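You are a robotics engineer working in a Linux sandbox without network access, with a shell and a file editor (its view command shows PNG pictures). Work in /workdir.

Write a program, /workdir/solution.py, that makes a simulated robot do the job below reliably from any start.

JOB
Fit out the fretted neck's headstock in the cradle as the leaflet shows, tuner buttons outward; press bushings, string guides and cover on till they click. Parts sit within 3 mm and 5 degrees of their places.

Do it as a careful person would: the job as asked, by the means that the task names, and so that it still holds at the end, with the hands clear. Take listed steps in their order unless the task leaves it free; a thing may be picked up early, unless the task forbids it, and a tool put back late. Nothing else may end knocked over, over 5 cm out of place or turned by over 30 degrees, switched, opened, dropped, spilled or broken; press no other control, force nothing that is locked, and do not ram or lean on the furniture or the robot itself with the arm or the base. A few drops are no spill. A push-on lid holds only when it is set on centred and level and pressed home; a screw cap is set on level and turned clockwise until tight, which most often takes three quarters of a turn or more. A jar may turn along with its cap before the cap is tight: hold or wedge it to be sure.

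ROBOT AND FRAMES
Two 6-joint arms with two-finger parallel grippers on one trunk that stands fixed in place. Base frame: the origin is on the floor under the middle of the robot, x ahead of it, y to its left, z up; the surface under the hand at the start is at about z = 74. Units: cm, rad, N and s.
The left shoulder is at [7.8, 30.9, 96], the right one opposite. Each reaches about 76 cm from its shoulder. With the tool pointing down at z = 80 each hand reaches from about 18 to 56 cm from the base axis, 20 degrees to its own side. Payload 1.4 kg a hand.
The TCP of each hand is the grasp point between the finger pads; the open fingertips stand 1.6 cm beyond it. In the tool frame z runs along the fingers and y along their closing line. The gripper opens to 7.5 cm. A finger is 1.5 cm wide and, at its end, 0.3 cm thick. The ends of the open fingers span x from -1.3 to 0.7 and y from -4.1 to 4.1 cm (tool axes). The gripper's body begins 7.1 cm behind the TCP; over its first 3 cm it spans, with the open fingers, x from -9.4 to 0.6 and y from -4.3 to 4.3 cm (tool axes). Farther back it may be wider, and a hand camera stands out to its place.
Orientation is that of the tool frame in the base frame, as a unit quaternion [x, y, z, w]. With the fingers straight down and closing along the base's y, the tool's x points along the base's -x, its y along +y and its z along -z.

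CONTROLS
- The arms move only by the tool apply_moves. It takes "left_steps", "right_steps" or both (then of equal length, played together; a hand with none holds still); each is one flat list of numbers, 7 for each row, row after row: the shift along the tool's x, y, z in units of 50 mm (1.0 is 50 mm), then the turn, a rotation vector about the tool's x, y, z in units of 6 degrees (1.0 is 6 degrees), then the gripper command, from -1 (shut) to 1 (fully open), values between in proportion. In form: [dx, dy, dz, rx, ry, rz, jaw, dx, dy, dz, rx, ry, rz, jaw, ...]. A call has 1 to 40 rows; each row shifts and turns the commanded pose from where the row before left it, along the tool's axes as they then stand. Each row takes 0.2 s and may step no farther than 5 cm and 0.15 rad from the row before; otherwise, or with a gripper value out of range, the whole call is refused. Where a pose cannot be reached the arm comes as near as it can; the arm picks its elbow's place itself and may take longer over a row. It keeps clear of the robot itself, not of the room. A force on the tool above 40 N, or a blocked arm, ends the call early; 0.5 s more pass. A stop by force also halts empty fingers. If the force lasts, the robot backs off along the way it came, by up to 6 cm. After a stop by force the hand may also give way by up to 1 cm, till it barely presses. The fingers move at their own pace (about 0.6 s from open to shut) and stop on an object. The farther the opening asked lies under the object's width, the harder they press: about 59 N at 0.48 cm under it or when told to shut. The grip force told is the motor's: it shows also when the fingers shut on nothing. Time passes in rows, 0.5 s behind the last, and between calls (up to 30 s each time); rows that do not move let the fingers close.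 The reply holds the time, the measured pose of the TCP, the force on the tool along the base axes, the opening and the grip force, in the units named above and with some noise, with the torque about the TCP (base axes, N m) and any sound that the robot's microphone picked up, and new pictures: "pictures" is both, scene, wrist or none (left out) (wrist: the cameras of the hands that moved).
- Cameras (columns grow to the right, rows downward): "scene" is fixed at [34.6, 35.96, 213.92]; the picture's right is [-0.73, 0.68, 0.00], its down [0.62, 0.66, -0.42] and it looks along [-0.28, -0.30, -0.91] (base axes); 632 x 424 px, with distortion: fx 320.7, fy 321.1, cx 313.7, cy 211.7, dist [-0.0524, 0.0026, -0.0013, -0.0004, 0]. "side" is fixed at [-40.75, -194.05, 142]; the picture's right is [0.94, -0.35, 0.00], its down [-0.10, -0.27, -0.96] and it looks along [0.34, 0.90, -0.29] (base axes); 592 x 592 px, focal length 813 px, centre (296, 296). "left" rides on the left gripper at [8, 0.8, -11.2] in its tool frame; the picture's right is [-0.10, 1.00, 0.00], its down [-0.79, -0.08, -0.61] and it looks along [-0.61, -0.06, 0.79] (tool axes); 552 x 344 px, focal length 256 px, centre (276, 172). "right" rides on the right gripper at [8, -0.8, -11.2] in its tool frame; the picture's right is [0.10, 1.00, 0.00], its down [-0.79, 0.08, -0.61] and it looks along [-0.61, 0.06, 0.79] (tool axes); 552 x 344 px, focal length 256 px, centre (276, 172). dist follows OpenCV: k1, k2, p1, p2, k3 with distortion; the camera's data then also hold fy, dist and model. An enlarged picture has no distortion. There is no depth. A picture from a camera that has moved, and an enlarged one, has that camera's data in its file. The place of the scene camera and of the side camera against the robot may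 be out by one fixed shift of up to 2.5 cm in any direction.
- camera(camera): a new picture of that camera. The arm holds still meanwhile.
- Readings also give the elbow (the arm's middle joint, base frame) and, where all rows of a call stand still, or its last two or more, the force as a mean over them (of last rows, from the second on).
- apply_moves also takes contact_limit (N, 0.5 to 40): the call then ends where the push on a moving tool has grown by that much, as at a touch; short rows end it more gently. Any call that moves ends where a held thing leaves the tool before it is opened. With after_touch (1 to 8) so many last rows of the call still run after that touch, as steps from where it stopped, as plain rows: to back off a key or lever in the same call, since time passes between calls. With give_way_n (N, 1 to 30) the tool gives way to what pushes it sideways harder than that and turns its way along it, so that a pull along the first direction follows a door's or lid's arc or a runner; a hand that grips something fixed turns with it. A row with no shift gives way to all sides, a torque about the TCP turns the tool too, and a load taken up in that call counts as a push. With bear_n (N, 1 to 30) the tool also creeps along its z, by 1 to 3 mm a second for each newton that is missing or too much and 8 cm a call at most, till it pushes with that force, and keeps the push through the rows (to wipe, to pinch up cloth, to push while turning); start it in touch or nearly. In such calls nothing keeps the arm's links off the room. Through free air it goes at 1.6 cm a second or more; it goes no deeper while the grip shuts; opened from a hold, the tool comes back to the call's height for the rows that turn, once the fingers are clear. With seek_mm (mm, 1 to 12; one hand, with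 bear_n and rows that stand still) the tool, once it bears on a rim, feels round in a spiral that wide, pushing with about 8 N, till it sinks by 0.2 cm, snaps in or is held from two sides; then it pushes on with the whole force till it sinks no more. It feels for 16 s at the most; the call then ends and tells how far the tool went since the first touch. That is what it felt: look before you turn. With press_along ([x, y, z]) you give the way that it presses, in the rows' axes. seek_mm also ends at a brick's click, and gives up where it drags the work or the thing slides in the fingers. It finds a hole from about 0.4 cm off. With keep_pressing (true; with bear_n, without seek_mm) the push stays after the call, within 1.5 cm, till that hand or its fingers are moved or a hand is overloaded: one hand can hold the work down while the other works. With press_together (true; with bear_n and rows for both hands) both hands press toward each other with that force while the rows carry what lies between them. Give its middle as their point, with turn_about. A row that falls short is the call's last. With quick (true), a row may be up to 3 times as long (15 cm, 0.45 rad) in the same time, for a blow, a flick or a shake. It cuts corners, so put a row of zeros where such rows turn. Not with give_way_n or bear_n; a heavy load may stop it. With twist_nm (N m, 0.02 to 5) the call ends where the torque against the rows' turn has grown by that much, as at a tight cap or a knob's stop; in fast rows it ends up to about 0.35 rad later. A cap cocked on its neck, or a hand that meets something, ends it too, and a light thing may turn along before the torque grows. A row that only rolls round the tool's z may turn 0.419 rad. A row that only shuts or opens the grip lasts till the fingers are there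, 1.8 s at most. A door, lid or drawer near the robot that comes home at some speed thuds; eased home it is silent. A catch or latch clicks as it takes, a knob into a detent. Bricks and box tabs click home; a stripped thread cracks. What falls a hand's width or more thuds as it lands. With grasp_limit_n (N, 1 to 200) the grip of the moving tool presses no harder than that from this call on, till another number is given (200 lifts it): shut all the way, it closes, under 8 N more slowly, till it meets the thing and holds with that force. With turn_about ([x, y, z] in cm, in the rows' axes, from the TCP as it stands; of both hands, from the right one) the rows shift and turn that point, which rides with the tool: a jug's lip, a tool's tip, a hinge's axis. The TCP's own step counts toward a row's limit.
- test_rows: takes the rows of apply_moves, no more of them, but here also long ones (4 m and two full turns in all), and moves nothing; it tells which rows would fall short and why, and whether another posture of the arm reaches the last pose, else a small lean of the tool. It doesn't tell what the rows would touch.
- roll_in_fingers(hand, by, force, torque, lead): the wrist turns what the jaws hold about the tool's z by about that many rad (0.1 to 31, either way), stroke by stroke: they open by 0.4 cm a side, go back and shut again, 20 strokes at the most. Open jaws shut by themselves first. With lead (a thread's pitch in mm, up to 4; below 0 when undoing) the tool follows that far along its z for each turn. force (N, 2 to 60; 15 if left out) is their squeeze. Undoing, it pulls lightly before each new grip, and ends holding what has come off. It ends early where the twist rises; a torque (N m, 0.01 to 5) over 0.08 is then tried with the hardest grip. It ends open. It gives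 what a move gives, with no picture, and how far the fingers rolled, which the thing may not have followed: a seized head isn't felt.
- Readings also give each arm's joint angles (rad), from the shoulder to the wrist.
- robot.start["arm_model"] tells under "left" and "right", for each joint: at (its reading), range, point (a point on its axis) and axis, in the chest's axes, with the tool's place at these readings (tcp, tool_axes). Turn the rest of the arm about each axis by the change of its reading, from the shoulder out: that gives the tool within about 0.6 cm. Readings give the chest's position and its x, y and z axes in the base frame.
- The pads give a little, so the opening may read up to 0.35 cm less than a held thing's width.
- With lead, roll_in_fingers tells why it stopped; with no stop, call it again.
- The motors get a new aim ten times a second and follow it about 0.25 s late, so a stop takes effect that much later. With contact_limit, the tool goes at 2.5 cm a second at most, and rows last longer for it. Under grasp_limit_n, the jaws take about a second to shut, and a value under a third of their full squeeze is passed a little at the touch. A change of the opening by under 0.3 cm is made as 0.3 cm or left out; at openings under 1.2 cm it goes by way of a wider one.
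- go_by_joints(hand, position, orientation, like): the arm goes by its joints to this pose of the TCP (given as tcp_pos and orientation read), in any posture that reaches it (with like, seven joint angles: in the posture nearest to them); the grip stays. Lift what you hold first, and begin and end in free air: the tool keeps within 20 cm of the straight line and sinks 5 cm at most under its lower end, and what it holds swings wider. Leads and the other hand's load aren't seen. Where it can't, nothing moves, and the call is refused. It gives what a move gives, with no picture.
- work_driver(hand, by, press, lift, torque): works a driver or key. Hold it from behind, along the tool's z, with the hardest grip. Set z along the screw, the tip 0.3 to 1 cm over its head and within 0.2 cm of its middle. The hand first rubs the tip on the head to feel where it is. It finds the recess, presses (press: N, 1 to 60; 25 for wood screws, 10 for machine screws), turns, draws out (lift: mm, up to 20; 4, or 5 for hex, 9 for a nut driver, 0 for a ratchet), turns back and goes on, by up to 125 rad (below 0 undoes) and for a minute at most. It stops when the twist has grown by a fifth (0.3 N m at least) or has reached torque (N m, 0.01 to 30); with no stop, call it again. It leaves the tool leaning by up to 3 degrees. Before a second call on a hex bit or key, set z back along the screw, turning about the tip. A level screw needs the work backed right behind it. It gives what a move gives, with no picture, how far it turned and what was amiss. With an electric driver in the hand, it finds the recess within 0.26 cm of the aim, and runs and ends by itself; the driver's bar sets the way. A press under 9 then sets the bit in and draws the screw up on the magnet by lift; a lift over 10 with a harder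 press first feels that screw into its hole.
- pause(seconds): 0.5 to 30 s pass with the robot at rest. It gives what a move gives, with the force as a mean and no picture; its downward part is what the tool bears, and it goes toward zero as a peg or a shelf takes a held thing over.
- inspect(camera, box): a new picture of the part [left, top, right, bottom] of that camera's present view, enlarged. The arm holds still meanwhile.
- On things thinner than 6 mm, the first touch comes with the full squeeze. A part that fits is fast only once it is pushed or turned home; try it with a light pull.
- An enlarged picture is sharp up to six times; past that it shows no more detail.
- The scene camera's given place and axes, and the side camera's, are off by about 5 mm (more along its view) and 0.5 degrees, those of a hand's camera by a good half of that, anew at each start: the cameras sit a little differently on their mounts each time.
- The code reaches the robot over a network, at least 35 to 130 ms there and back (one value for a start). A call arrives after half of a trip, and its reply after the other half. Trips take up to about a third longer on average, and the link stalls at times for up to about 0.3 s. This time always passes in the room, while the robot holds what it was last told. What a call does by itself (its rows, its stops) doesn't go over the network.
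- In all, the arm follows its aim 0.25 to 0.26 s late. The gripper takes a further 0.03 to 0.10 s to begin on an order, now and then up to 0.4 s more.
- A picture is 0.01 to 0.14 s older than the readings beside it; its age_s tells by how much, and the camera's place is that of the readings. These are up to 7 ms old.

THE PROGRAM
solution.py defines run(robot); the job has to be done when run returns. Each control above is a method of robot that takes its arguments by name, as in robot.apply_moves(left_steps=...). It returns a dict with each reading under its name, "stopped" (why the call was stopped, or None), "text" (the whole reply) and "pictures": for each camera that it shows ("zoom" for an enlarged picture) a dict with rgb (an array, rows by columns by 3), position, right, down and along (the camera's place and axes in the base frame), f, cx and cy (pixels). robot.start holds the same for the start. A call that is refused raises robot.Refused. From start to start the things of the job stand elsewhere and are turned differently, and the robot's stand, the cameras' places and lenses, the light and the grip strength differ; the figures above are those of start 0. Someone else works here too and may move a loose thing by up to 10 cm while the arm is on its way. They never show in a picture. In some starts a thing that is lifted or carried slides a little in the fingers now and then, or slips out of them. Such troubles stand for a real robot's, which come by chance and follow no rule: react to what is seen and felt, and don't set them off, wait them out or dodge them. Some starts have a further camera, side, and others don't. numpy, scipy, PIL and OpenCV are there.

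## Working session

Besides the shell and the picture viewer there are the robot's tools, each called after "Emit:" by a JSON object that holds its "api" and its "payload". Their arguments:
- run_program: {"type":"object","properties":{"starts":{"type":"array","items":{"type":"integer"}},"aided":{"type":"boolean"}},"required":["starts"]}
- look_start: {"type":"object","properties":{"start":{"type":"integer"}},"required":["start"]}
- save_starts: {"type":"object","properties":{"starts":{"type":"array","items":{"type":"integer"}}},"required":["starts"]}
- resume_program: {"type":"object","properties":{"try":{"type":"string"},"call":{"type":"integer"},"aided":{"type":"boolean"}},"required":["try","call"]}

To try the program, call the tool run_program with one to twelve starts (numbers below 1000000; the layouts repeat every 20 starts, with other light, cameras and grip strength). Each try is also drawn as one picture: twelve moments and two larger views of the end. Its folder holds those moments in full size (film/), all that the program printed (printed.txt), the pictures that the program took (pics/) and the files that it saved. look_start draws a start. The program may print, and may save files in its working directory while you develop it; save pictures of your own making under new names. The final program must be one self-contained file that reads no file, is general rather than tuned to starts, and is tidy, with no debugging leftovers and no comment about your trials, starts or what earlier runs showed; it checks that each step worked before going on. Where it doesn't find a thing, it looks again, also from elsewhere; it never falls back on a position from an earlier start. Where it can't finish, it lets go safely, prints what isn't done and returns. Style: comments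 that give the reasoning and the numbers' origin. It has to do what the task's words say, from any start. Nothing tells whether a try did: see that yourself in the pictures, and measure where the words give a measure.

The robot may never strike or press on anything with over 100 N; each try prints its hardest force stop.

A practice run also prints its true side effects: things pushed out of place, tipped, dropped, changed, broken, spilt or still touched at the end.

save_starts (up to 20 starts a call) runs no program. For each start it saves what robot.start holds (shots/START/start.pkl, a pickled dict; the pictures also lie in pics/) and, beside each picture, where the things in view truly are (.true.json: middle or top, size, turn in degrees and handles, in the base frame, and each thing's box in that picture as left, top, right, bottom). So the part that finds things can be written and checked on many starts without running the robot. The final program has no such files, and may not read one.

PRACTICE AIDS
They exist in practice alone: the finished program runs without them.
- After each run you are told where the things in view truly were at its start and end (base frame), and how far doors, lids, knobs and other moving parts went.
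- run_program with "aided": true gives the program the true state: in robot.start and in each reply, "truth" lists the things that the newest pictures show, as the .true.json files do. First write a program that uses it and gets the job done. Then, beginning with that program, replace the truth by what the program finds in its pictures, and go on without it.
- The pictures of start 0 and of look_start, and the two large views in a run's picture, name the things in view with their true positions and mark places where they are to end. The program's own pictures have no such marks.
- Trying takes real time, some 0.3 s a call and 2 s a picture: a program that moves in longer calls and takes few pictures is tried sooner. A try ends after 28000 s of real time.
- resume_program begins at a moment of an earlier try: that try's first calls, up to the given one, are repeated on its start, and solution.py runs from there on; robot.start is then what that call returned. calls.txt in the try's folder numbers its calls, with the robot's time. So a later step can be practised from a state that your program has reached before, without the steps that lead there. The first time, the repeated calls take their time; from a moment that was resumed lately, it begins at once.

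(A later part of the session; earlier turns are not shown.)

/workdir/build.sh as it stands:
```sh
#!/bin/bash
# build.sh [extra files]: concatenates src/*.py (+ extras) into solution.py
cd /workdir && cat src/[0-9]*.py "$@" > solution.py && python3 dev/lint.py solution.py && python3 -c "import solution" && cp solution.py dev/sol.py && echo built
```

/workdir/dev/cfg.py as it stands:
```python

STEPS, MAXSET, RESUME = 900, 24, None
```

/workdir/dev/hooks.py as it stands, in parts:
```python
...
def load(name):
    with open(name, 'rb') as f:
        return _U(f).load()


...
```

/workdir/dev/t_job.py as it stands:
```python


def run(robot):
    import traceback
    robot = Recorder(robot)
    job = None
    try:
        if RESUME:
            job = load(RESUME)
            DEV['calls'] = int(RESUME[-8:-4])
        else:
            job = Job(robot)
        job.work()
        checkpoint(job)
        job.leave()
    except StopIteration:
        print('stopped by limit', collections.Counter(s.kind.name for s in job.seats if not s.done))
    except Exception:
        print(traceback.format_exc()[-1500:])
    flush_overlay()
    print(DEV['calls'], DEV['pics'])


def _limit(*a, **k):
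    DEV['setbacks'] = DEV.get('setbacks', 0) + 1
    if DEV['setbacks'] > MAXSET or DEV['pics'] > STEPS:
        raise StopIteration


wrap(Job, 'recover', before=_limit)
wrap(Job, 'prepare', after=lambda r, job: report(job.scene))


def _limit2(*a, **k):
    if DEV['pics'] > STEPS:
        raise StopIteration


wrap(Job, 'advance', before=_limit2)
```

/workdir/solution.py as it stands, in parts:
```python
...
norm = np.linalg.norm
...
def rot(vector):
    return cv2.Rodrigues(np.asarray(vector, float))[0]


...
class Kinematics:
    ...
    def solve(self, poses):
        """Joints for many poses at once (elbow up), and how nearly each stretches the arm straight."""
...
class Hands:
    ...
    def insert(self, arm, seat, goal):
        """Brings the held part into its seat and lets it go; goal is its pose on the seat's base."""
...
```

```bash
cd /workdir && sed -n 112,122p src/2_shapes.py && sed -n 194,262p src/2_shapes.py
```

```text
# All sizes below are measured from close-up pictures of the parts.  The frames of the cradle and
# of the neck have their origin under the middle pair of posts, with x toward the headstock's tip.
BENCH_Z = 74.0
PITCH, ROW = 3.8, 2.4
POSTS = [(i * PITCH, j * ROW) for j in (-1, 1) for i in (-1, 0, 1)]

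BOARD_TOP, BOARD_HALF, BOARD_END, BOARD_LENGTH = 1.97, 6.62, 9.69, 69.05
PLATE_TOP, PLATE_BACK, PLATE_FRONT, PLATE_HALF, POCKET_HALF = 2.33, -6.78, 7.18, 6.18, 1.08
SADDLE_BACK, SADDLE_FRONT, SADDLE_GAP, SADDLE_HALF, SADDLE_TOP = -55.36, -49.3, 2.77, 4.61, 4.37
COLLAR_RADIUS, COLLAR_TOP, POST_RADIUS, POST_KNEE, POST_TIP, POST_TOP = 0.46, 1.53, 0.29, 3.51, 0.22, 3.77
SHAFT_RADIUS, SHAFT_Z, BUTTON_HALF, BUTTON_NEAR, BUTTON_FAR, BUTTON_THICK = 0.19, 0.79, 0.9, 2.2, 3.39, 0.28


def tuner_shape():
    """A machine head: origin under the post, button toward +y."""
    shaft = lathe((SHAFT_RADIUS, TUNER_HALF - 0.05), (SHAFT_RADIUS, BUTTON_NEAR + 0.1), sides=12)
    return Shape([
        Solid(box(span(0, TUNER_HALF), span(0, TUNER_HALF), (0, TUNER_HEIGHT), 0.12), 'gold'),
        Solid(lathe((COLLAR_RADIUS, TUNER_HEIGHT - 0.05), (COLLAR_RADIUS, COLLAR_TOP - 0.1),
                    (POST_RADIUS, COLLAR_TOP), sides=16), 'gold'),
        Solid(lathe((POST_RADIUS, COLLAR_TOP - 0.05), (POST_RADIUS, POST_KNEE), (POST_TIP, POST_TOP)), 'steel'),
        Solid(shaft[:, [0, 2, 1]] + SHAFT_Z * UP, 'gold'),
        Solid(box(span(0, BUTTON_HALF), (BUTTON_NEAR, BUTTON_FAR), span(SHAFT_Z, BUTTON_THICK), 0.25), 'pale')])


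SLEEVE_RADIUS, SLEEVE_TOP, FLANGE_RADIUS, FLANGE_KNEE = 0.46, 0.75, 0.72, 1.09
BUSHING_RIM, BUSHING_TOP, BORE_RADIUS = 0.63, 1.23, 0.32


def bushing_shape():
    return Shape([Solid(lathe((SLEEVE_RADIUS - 0.05, 0), (SLEEVE_RADIUS, 0.07), (SLEEVE_RADIUS, SLEEVE_TOP + 0.05)), 'gold'),
                  Solid(lathe((FLANGE_RADIUS, SLEEVE_TOP), (FLANGE_RADIUS, FLANGE_KNEE),
                              (BUSHING_RIM, BUSHING_TOP), sides=32), 'gold')],
                 [loop(ring(BORE_RADIUS, z)) for z in (0, BUSHING_TOP)] + [loop(ring(BUSHING_RIM, BUSHING_TOP))])


PIN_RADIUS, PIN_TOP, STEP_RADIUS, STEP_TOP = 0.19, 0.78, 0.38, 1.08
KNOB_RADIUS, KNOB_KNEE, KNOB_RIM, KNOB_TOP = 0.59, 1.58, 0.42, 1.7


def guide_shape():
    return Shape([Solid(lathe((PIN_RADIUS / 2, 0), (PIN_RADIUS, 0.15), (PIN_RADIUS, PIN_TOP + 0.05), sides=16), 'steel'),
                  Solid(lathe((STEP_RADIUS, PIN_TOP), (STEP_RADIUS, STEP_TOP + 0.05)), 'steel'),
                  Solid(lathe((KNOB_RADIUS, STEP_TOP), (KNOB_RADIUS, KNOB_KNEE), (KNOB_RIM, KNOB_TOP), sides=32), 'steel')],
                 [loop(ring(KNOB_RIM, KNOB_TOP)), loop(ring(KNOB_RADIUS, KNOB_KNEE))])


TAB_HALF_X, TAB_HALF_Y, TAB_TOP, COVER_HALF_X, COVER_HALF_Y, COVER_TOP = 1.12, 0.39, 0.67, 1.7, 0.94, 1.2


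def cover_shape():
    layers = []
    for inset, z in ((0, TAB_TOP), (0, COVER_TOP - 0.17), (0.05, COVER_TOP - 0.05), (0.17, COVER_TOP)):
        disc = ring(COVER_HALF_Y - inset, z, sides=32)
        layers += [disc[disc[:, 0] * side > -0.01] + [side * (COVER_HALF_X - COVER_HALF_Y), 0, 0] for side in (-1, 1)]
    return Shape([Solid(box(span(0, TAB_HALF_X), span(0, TAB_HALF_Y), (0, TAB_TOP + 0.05), 0.05), 'pale'),
                  Solid(np.vstack(layers), 'pale')])


NUT_HALF_X, NUT_HALF_Y, NUT_TOP, GROOVE_STEP = 0.3, 2.15, 1.11, 0.7


def nut_shape():
    xs, ys = span(0, NUT_HALF_X), span(0, NUT_HALF_Y)
    grooves = [line([(x, i * GROOVE_STEP + side * 0.05, NUT_TOP) for x in xs]) for i in np.arange(6) - 2.5 for side in (-1, 1)]
    return Shape([Solid(box(xs, ys, (0, NUT_TOP)), 'pale')], [loop(oblong(xs, ys, NUT_TOP))] + grooves)


# A finger's cross-sections from the tip back: tool z, x of the back and front edges, and y of the
# inner and outer faces, counted from half the opening.
FINGER = [(1.6, -0.4, 0.62, -0.02, 0.286), (-1.16, -2.9, 0.65, 0.07, 0.763), (-3.5, -5.05, 0.66, 0.23, 1.73),
          (-4.6, -9.2, 0.66, 0.25, 2.2), (-7.1, -9.4, 0.66, 0.3, 3.2)]
TIP_Z, TIP_BACK, TIP_FRONT = FINGER[0][:3]


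def finger_shape(side):
    """One finger; its creases are the edges that outline it in its own hand's camera."""
    cuts = np.array([oblong((back, front), (side * inner, side * outer), z) for z, back, front, inner, outer in FINGER])
```

```bash
cd /workdir && cat > dev/cover_measure.py <<'EOF'
"""Measures the cover against the six bushings in the last close-up of each try (colour blobs, not the program's edge fit)."""
import sys, glob, json, re, os
import numpy as np, cv2
from scipy.optimize import least_squares
sys.path.insert(0, '/workdir')
import solution as S
def centroid(c):
    m = cv2.moments(c.astype(np.float32)); return np.array([m['m10'], m['m01']]) / m['m00']
hull = lambda p: cv2.convexHull(p.astype(np.float32)).reshape(-1, 2)
ang = np.linspace(0, 2*np.pi, 48, endpoint=False)
ring = lambda r, z, x=0, y=0: np.c_[x + r*np.cos(ang), y + r*np.sin(ang), np.full(48, z)]
flange = np.vstack([ring(.72, 0), ring(.72, .34), ring(.63, .48)])
cover = np.vstack([ring(.94 - i, z, s*.76) for s in (-1, 1) for i, z in ((0, 0), (0, .36), (.05, .48), (.17, .53))])
dirs = np.c_[np.cos(ang), np.sin(ang)]
tiles = []
for d in sorted(glob.glob('/workdir/runs/03[12]_start*')):
    f = sorted(glob.glob(d + '/pics/*.png'), key=lambda s: int(os.path.basename(s).split('_')[0]))[-1]
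    im, cam = cv2.imread(f), json.load(open(f[:-3] + 'json'))
    K = np.array([[cam['f'], 0, cam['cx']], [0, cam['f'], cam['cy']], [0, 0, 1]])
    R0 = np.array([cam['right'], cam['down'], cam['along']]) @ np.array([[0, -1, 0], [1, 0, 0], [0, 0, 1.]])
    hsv = cv2.cvtColor(cv2.GaussianBlur(im, (0, 0), .8), cv2.COLOR_BGR2HSV).astype(int)
    gold = ((hsv[..., 0] >= 16) & (hsv[..., 0] <= 34) & (hsv[..., 1] > 175) & (hsv[..., 2] > 35)).astype(np.uint8)
    gold = cv2.morphologyEx(gold, cv2.MORPH_CLOSE, np.ones((5, 5)))
    gold = cv2.morphologyEx(gold, cv2.MORPH_OPEN, np.ones((3, 3)))
    blobs = [hull(c.reshape(-1, 2)) for c in cv2.findContours(gold, cv2.RETR_EXTERNAL, cv2.CHAIN_APPROX_NONE)[0]]
    blobs = [b for b in blobs if len(b) > 4 and 200 < cv2.contourArea(b) < 1600 and np.ptp(b, axis=0).max() < 1.7*np.ptp(b, axis=0).min()]
    cs = np.array([centroid(b) for b in blobs])
    posts = np.array([(x, y, 0) for x, y in S.POSTS])
    def project(P, p):
        Q = (P @ (S.rot(p[:3]) @ R0).T + p[3:6]) @ K.T; return Q[:, :2] / Q[:, 2:]
    best = None
    for c in cs:
        for k in range(6):
            for depth in np.arange(22, 38, 1.):
                p = np.r_[0, 0, 0, np.linalg.solve(K, np.r_[c, 1]) * depth - R0 @ (posts[k] + [0, 0, .24])]
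                D = np.linalg.norm(project(posts + [0, 0, .24], p)[:, None] - cs, axis=2)
                e = np.minimum(D.min(1), 14).sum()
                if best is None or e < best[0]: best = e, p, D
    _, p0, D = best
    use = [(k, D[k].argmin()) for k in range(6) if D[k].min() < 14]
    res = lambda p: np.r_[np.concatenate([centroid(hull(project(flange + posts[k], p))) - cs[j] for k, j in use]), p[:3] / .05]
    fit = least_squares(res, p0, diff_step=1e-3, x_scale=[.02]*3 + [1]*3, loss='soft_l1', jac=lambda p: np.array([(res(p + h) - res(p - h)) / 2e-3 for h in np.eye(6)*1e-3]).T); p = fit.x
    seed = project(np.array([[S.RECESS_X, 0, .53]]), p)[0].round().astype(int)
    ref = hsv[seed[1], seed[0]]
    pale = ((hsv[..., 0] >= 14) & (hsv[..., 0] < 60) & (hsv[..., 1] < ref[1] + 75) & (hsv[..., 2] > .3*ref[2])).astype(np.uint8)
    pale = cv2.morphologyEx(pale, cv2.MORPH_OPEN, np.ones((5, 5)))
    lab = cv2.connectedComponents(pale)[1]
    seen = hull(np.argwhere(lab == lab[seed[1], seed[0]])[:, ::-1])
    model = lambda v: project(cover @ S.rot([0, 0, v[2]]).T + [S.RECESS_X + v[0], v[1], 0], p)
    r2 = lambda v: (model(v) @ dirs.T).max(0) - (seen @ dirs.T).max(0) - v[3]
    v = least_squares(r2, np.zeros(4), jac=lambda v: np.array([(r2(v + h) - r2(v - h)) / 2e-3 for h in np.eye(4)*1e-3]).T).x
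    print(os.path.basename(d), f'bushings used {len(use)} rms {np.sqrt(np.mean(fit.fun[:-3]**2)):.1f}px | cover along {10*v[0]:+.1f} mm across {10*v[1]:+.1f} mm turn {np.degrees(v[2]):+.1f} deg, outline rms {np.std(r2(v)):.1f}px')
    big = cv2.resize(im, None, fx=2, fy=2, interpolation=cv2.INTER_CUBIC)
    draw = lambda q, col: cv2.polylines(big, [((hull(q) + .25)*2*8).astype(np.int32)], True, col, 1, cv2.LINE_AA, 3)
    for k in range(6): draw(project(flange + posts[k], p), (255, 255, 0))
    draw(model(np.zeros(4)), (255, 0, 255))
    c = (project(np.array([[-1.5, 0, 0]]), p)[0]*2).astype(int)
    t = cv2.getRectSubPix(big, (560, 400), (float(c[0]), float(c[1])))
    cv2.putText(t, d[-3:], (5, 25), 0, .9, (0, 255, 255), 2); tiles.append(cv2.resize(t, None, fx=.68, fy=.68, interpolation=cv2.INTER_AREA))
cv2.imwrite('/tmp/cover.jpg', np.vstack([np.hstack(tiles[i:i+5]) for i in range(0, len(tiles), 5)]))
EOF
PYTHONDONTWRITEBYTECODE=1 python3 dev/cover_measure.py
```

```text
031_start200 bushings used 5 rms 0.1px | cover along +0.9 mm across -0.1 mm turn +2.9 deg, outline rms 1.2px
031_start201 bushings used 2 rms 0.1px | cover along +0.6 mm across -0.4 mm turn +5.8 deg, outline rms 0.9px
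031_start202 bushings used 6 rms 0.1px | cover along +0.4 mm across -0.1 mm turn +3.2 deg, outline rms 0.3px
031_start203 bushings used 4 rms 0.1px | cover along +0.4 mm across -0.2 mm turn +2.0 deg, outline rms 0.3px
031_start204 bushings used 6 rms 0.1px | cover along +0.3 mm across +0.1 mm turn +3.9 deg, outline rms 0.8px
031_start205 bushings used 4 rms 0.1px | cover along +0.6 mm across +0.3 mm turn +0.8 deg, outline rms 1.0px
031_start206 bushings used 4 rms 0.1px | cover along +0.1 mm across +0.1 mm turn +1.1 deg, outline rms 0.3px
031_start207 bushings used 5 rms 0.1px | cover along +0.8 mm across -0.1 mm turn +2.7 deg, outline rms 1.1px
031_start208 bushings used 1 rms 0.0px | cover along -23.2 mm across -39.1 mm turn -152.5 deg, outline rms 39.1px
031_start209 bushings used 6 rms 0.1px | cover along +1.1 mm across -0.3 mm turn +3.2 deg, outline rms 1.0px
031_start210 bushings used 1 rms 0.0px | cover along +9.7 mm across +3.4 mm turn +7.5 deg, outline rms 15.3pxTraceback (most recent call last):
  File "/workdir/dev/cover_measure.py", line 44, in <module>
    ref = hsv[seed[1], seed[0]]
          ~~~^^^^^^^^^^^^^^^^^^
IndexError: index 557 is out of bounds for axis 1 with size 552
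```

```bash
cd /workdir && ls runs | cut -d_ -f1 | sort | uniq -c | tail -14; ls runs/024_start1* -d; ls runs/024_start1*/ | head -12; grep -n -i "cover" runs/024_start100/log.txt 2>/dev/null | tail -20; d=$(ls -d runs/024_start* | head -1); echo $d; grep -i "cover" $d/log.txt | tail -14 | cut -c1-260
```

```text
      6 019
      2 020
      8 021
     12 022
      1 023
     12 024
     12 025
     12 026
     12 027
      1 028
     12 029
     10 030
     12 031
      8 032
runs/024_start100
runs/024_start104
runs/024_start106
runs/024_start107
runs/024_start108
runs/024_start109
runs/024_start110
runs/024_start111
runs/024_start112
runs/024_start114
runs/024_start116
runs/024_start119
runs/024_start100/:
calls.txt
ck
film
film.png
log.txt
ov
pics
printed.txt
replies.pkl
snap
solution.py
9:[c61 p21 cpu5] take_in [54.3 24.4 74.8] TAKEN cover w14.8 s0.97 tilt1 lev1 shown1.00
36:[c121 p55 cpu21] cover [54.325 25.392 74.003] yaw 60.8 tilt 0.5 sd [0.172 0.178 0.04  1.196 1.081 1.184]
599:[c1052 p362 cpu73] RECOVER None
684:[c1201 p405 cpu83] RECOVER [49.73  10.288 74.623]
780:[c1355 p447 cpu95] PLAN cover [54.3 25.4 74.8] left cost 5.0 hold 1 yaw -29 pitch 35 open 4.4 seat [-5.3  0.   0.7]
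782:[c1359 p448 cpu95]   confirm [54.27 25.39 74.8 ] in tool [2.67 0.23 4.54] TRUTH truss rod cover [55.3, 25.2, 74.6] yaw 61.0 tilt 0
784:[c1361 p449 cpu95]   confirm [54.26 25.38 74.81] in tool [1.02 0.06 2.34] TRUTH truss rod cover [55.3, 25.2, 74.6] yaw 61.0 tilt 0
786:[c1363 p450 cpu95]   confirm [54.25 25.37 74.81] in tool [0.54 0.07 1.64] TRUTH truss rod cover [55.3, 25.2, 74.6] yaw 61.0 tilt 0
790:[c1366 p451 cpu96] INSERT cover [-5.3  0.   0.7]
808:[c1419 p467 cpu97]   sound cover [-5.3  0. ] 0.92 xy [0.042 0.005] h 0.125 tilt 0.5 turn 0.1 sd [0.017 0.023 0.015 0.64  0.609 1.058] TRUTH tuner bushing [45.5, -7.1, 78.3] yaw -81.0 tilt 0
809:[c1419 p467 cpu97] CHECK cover not yet
811:[c1419 p467 cpu97] PRESS cover
824:[c1442 p475 cpu98]   sound cover [-5.3  0. ] 0.89 xy [ 0.021 -0.021] h -0.007 tilt 0.6 turn 0.2 sd [0.019 0.022 0.018 0.648 0.674 0.884] TRUTH tuner bushing [45.5, -7.1, 78.3] yaw -81.0 tilt 0
825:[c1442 p475 cpu98] CHECK cover done
826:[c1442 p475 cpu98] REVIEW cover
runs/024_start100
[c121 p55 cpu21] cover [54.325 25.392 74.003] yaw 60.8 tilt 0.5 sd [0.172 0.178 0.04  1.196 1.081 1.184]
[c1052 p362 cpu73] RECOVER None
[c1201 p405 cpu83] RECOVER [49.73  10.288 74.623]
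[c1355 p447 cpu95] PLAN cover [54.3 25.4 74.8] left cost 5.0 hold 1 yaw -29 pitch 35 open 4.4 seat [-5.3  0.   0.7]
[c1359 p448 cpu95]   confirm [54.27 25.39 74.8 ] in tool [2.67 0.23 4.54] TRUTH truss rod cover [55.3, 25.2, 74.6] yaw 61.0 tilt 0
[c1361 p449 cpu95]   confirm [54.26 25.38 74.81] in tool [1.02 0.06 2.34] TRUTH truss rod cover [55.3, 25.2, 74.6] yaw 61.0 tilt 0
[c1363 p450 cpu95]   confirm [54.25 25.37 74.81] in tool [0.54 0.07 1.64] TRUTH truss rod cover [55.3, 25.2, 74.6] yaw 61.0 tilt 0
[c1366 p451 cpu96] INSERT cover [-5.3  0.   0.7]
[c1419 p467 cpu97]   sound cover [-5.3  0. ] 0.92 xy [0.042 0.005] h 0.125 tilt 0.5 turn 0.1 sd [0.017 0.023 0.015 0.64  0.609 1.058] TRUTH tuner bushing [45.5, -7.1, 78.3] yaw -81.0 tilt 0
[c1419 p467 cpu97] CHECK cover not yet
[c1419 p467 cpu97] PRESS cover
[c1442 p475 cpu98]   sound cover [-5.3  0. ] 0.89 xy [ 0.021 -0.021] h -0.007 tilt 0.6 turn 0.2 sd [0.019 0.022 0.018 0.648 0.674 0.884] TRUTH tuner bushing [45.5, -7.1, 78.3] yaw -81.0 tilt 0
[c1442 p475 cpu98] CHECK cover done
[c1442 p475 cpu98] REVIEW cover
```

```bash
cd /workdir && cat dev/hooks2.py | head -150; cat mk.sh
```

```text
# ======================================================================= handling hooks
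def wrap(cls, name, before=None, after=None):
    inner = getattr(cls, name)

    def outer(self, *a, **k):
        if before:
            before(self, *a, **k)
        r = inner(self, *a, **k)
        if after:
            after(r, self, *a, **k)
        return r
    setattr(cls, name, outer)


def tool_text(T):
    return '%s lean%.0f' % (T[:3, 3].round(2), np.arccos(-T[2, 2]) / DEG)


def miss_text(seat, part):
    T = inv(seat.pose) @ part.pose
    s, h, t, u = seat.miss(part)
    A = adjoint(inv(part.pose)) @ (part.sensitivity() - seat.base.sensitivity())
    sd = np.sqrt(np.diag(A @ part.belief.P @ A.T))
    return 'xy %s h %.3f tilt %.1f turn %.1f sd %s' % ((seat.pose[:3, :3] @ T[:3, 3])[:2].round(3), h, t / DEG, u / DEG, (sd * [1, 1, 1, 57, 57, 57]).round(3))


def truth_near(point, name=None):
    t = DEV.get('reply', {}).get('truth')
    t = t['things'] if isinstance(t, dict) else (t or [])
    t = [x for x in t if name is None or name in x['name']]
    if not t:
        return ''
    x = min(t, key=lambda x: norm(np.array(x['centre']) - point))
    return 'TRUTH %s %s yaw %s tilt %s' % (x['name'], x['centre'], x.get('yaw'), x.get('tilt'))


wrap(Planner, 'plan', after=lambda w, s, *a: log('PLAN', w.part.kind.name, w.part.place.round(1), w.arm.side, 'cost %.1f hold %d yaw %.0f pitch %.0f open %.1f' % (
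    w.cost, w.part.kind.holds.index(w.hold) if w.hold in w.part.kind.holds else -1, w.yaw / DEG, w.pitch / DEG, w.opening), 'seat' if w.goal[0] else 'STOPOVER', w.goal[1][:3, 3].round(1)))
wrap(Survey, 'confirm', after=lambda r, s, arm, part, closely=False: log('  confirm', part.place.round(2), 'in tool', apply(inv(arm.tool), part.place).round(2), truth_near(part.place)))
wrap(Arm, 'grip', after=lambda r, s, o, **k: log('  grip', s.side, '%.2f -> %.2f' % (o, s.width)))
wrap(Hands, 'check_held', after=lambda r, s, arm, views=(): not views and log('  held', apply(arm.held.T, arm.held.hold.point).round(2), 'tilt %.1f' % (angle(arm.held.pose[:3, 2], UP) / DEG)))
wrap(Hands, 'observe', after=lambda r, s, w, seat: log('  observe' if r else '  observe ONE-EYED', miss_text(seat, w.held), truth_near(w.held.place)))
wrap(Survey, 'sound', after=lambda r, s, seat, part, views: log('  sound', seat.kind.name, seat.T[:2, 3].round(1), '%.2f' % r, miss_text(seat, part), truth_near(part.place)))
wrap(Job, 'review', before=lambda s, kind: log('REVIEW', kind and kind.name), after=lambda r, s, kind: log('  seats', ''.join('D' if x.done else 'w' if x.part else '-' for x in s.seats)))
wrap(Survey, 'follow_up', after=lambda r, s, t: log('  follow_up', t.kind.name, t.pose[:3, 3].round(2)))
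wrap(Halt, '__init__', before=lambda s, *a: log('HALT', *a))
_measure = Scene.measure


def measure_hook(self, view, thing, least=None):
    r = _measure(self, view, thing, least)
    if r is False:
        f = self.fit(view, thing)
        note(view, 'FAILED %s s%.2f n%d z%.1f' % (thing.kind.name, f.support, f.count, f.surprise))
        if view is DEV['view'] and DEV['img'] is not None:
            draw(DEV['img'], view, f.shape, f.T, f.screens, (255, 0, 0), 5)
        if thing.holder:
            log('      failed', thing.kind.name, view.arm.side, 's%.2f n%d z%.1f' % (f.support, f.count, f.surprise))
    return r


Scene.measure = measure_hook
wrap(Hands, 'watch', after=lambda r, s, w, *a, **k: log('  watch from', s.scene.other(w).camera[:3, 3].round(1), 'worker eye', w.camera[:3, 3].round(1), tool_text(w.tool)))
wrap(Hands, 'let_go', before=lambda s, arm, base=None: log('  let go'))
wrap(Hands, 'press', before=lambda s, seat, f: log('PRESS', seat.kind.name), after=lambda r, s, seat, f: log('  pressed', r.side, seat.clicked))
wrap(Hands, 'insert', before=lambda s, arm, seat, goal: log('INSERT', seat.kind.name, seat.T[:3, 3].round(1)))
wrap(Job, 'check', after=lambda r, s, seat: log('CHECK', seat.kind.name, 'done' if seat.done else 'not yet'))
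wrap(Hands, 'follow_slide', before=lambda s, part, views: DEV.update(T=part.T), after=lambda r, s, part, views: part.T is not DEV['T'] and log('  SLIDE', (untwist(part.T @ inv(DEV['T'])) * [1, 1, 1, 57, 57, 57]).round(2), 'support %.2f' % s.scene.support(views, part)))
wrap(Arm, 'rejoin', before=lambda s: log('    rejoin', s.side, 'centre', (s.centre * 1000).round(), 'lag', ((s.aim - s.q) * 1000).round()), after=lambda r, s: s.lost and log('    REFUSED rejoin'))
wrap(Job, 'recover', before=lambda s, kind: log('RECOVER', s.doubts))
wrap(Setback, '__init__', before=lambda s, *a: log('SETBACK', *a))


def q_before(s, *a, **k):
    DEV['q'], DEV['tool'], DEV['c0'] = s.q.copy(), s.tool.copy(), DEV['calls']


def moved(s):
    return 'got %s tcp %s in %d' % (((s.q - DEV['q']) * 1000).round(1), (s.tool[:3, 3] - DEV['tool'][:3, 3]).round(3), DEV['calls'] - DEV['c0'])


def creep_before(s, wanted, *a):
    q_before(s)
    DEV['want'] = wanted()


wrap(Arm, 'creep', creep_before, lambda r, s, wanted, *a: r and log('    creep', (DEV['want'] * 1000).round(1), moved(s), 'left', (wanted() * 1000).round(1)))
wrap(Arm, 'push', q_before, lambda r, s, change, force, point, wiggle=0: log('    push', force, wiggle, (change * 1000).round(1), moved(s)))
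wrap(Arm, 'bear', q_before, lambda r, s, force, point: log('    bear', force, moved(s), 'F', s.reply[s.side + '_contact_force'], 'clicks', s.clicks))
wrap(Arm, 'move', q_before, lambda r, s, T, *a, **k: log('    move', s.side, tool_text(T), 'miss', (s.tool[:3, 3] - T[:3, 3]).round(2), 'in', DEV['calls'] - DEV['c0']))


_pressing = Planner.pressing


def pressing_hook(self, part, point, *a):
    DEV['top'] = point - part.pose[:3, 3], part
    return _pressing(self, part, point, *a)


Planner.pressing = pressing_hook
wrap(Arm, 'bear', before=lambda s, force, point: log('    off', (apply(s.tool, point) - DEV['top'][1].pose[:3, 3] - DEV['top'][0]).round(2)))


def checkpoint(job, *a):
    flush_overlay()
    if os.path.isdir('snap'):
        os.makedirs('ck', exist_ok=True)
        dump(job, 'ck/%04d.pkl' % DEV['calls'])
        log('CHECKPOINT', DEV['calls'], 'time', DEV.get('reply', {}).get('time_s'))


wrap(Job, 'advance', before=checkpoint)


# ---- test only: in starts from 1000 on, my own fingers open in mid-carry, to exercise the recovery
START = int(os.getcwd().split('start')[-1]) if re.search(r'start\d+$', os.getcwd()) else 0
if START >= 1000:
    _rng, _follow = np.random.default_rng(START), Arm.follow

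    def follow_drop(self, path, pace=1.0, free=True):
        small = START < 2000 and self.held and self.held.kind is not NECK and DEV.get('drops', 0) < 5 and len(path) > 3 and pace == 0.7 and free and _rng.random() < 0.12
        large = START >= 2000 and self.held and self.held.kind is NECK and DEV.get('drops', 0) < 1 and len(path) > 2 and pace == 0.3 and free and (len(path) > 4 or _rng.random() < 0.3)
        if small or large:
            DEV['drops'] = DEV.get('drops', 0) + 1
            _follow(self, path[:_rng.integers(2, len(path) + 1)], pace, free)
            log('DROP', self.held.kind.name, self.held.place.round(1))
            self.grip(self.width + 0.8)
            self.grip(0)
            raise Halt('the held thing left the tool')
        return _follow(self, path, pace, free)
    Arm.follow = follow_drop

if START >= 2000:
    def _stop(job, kind, seats):
        if kind is BUSHING:
            raise StopIteration
    wrap(Job, 'advance', before=_stop)
#!/bin/bash
# mk.sh STEPS MAXSETBACKS [checkpoint]: development build
cd /workdir; R=None; [ -n "$3" ] && R="'/workdir/$3'"
echo -e "\nSTEPS, MAXSET, RESUME = $1, $2, $R" > dev/cfg.py
./build.sh dev/cfg.py dev/hooks.py dev/hooks2.py dev/t_job.py
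```

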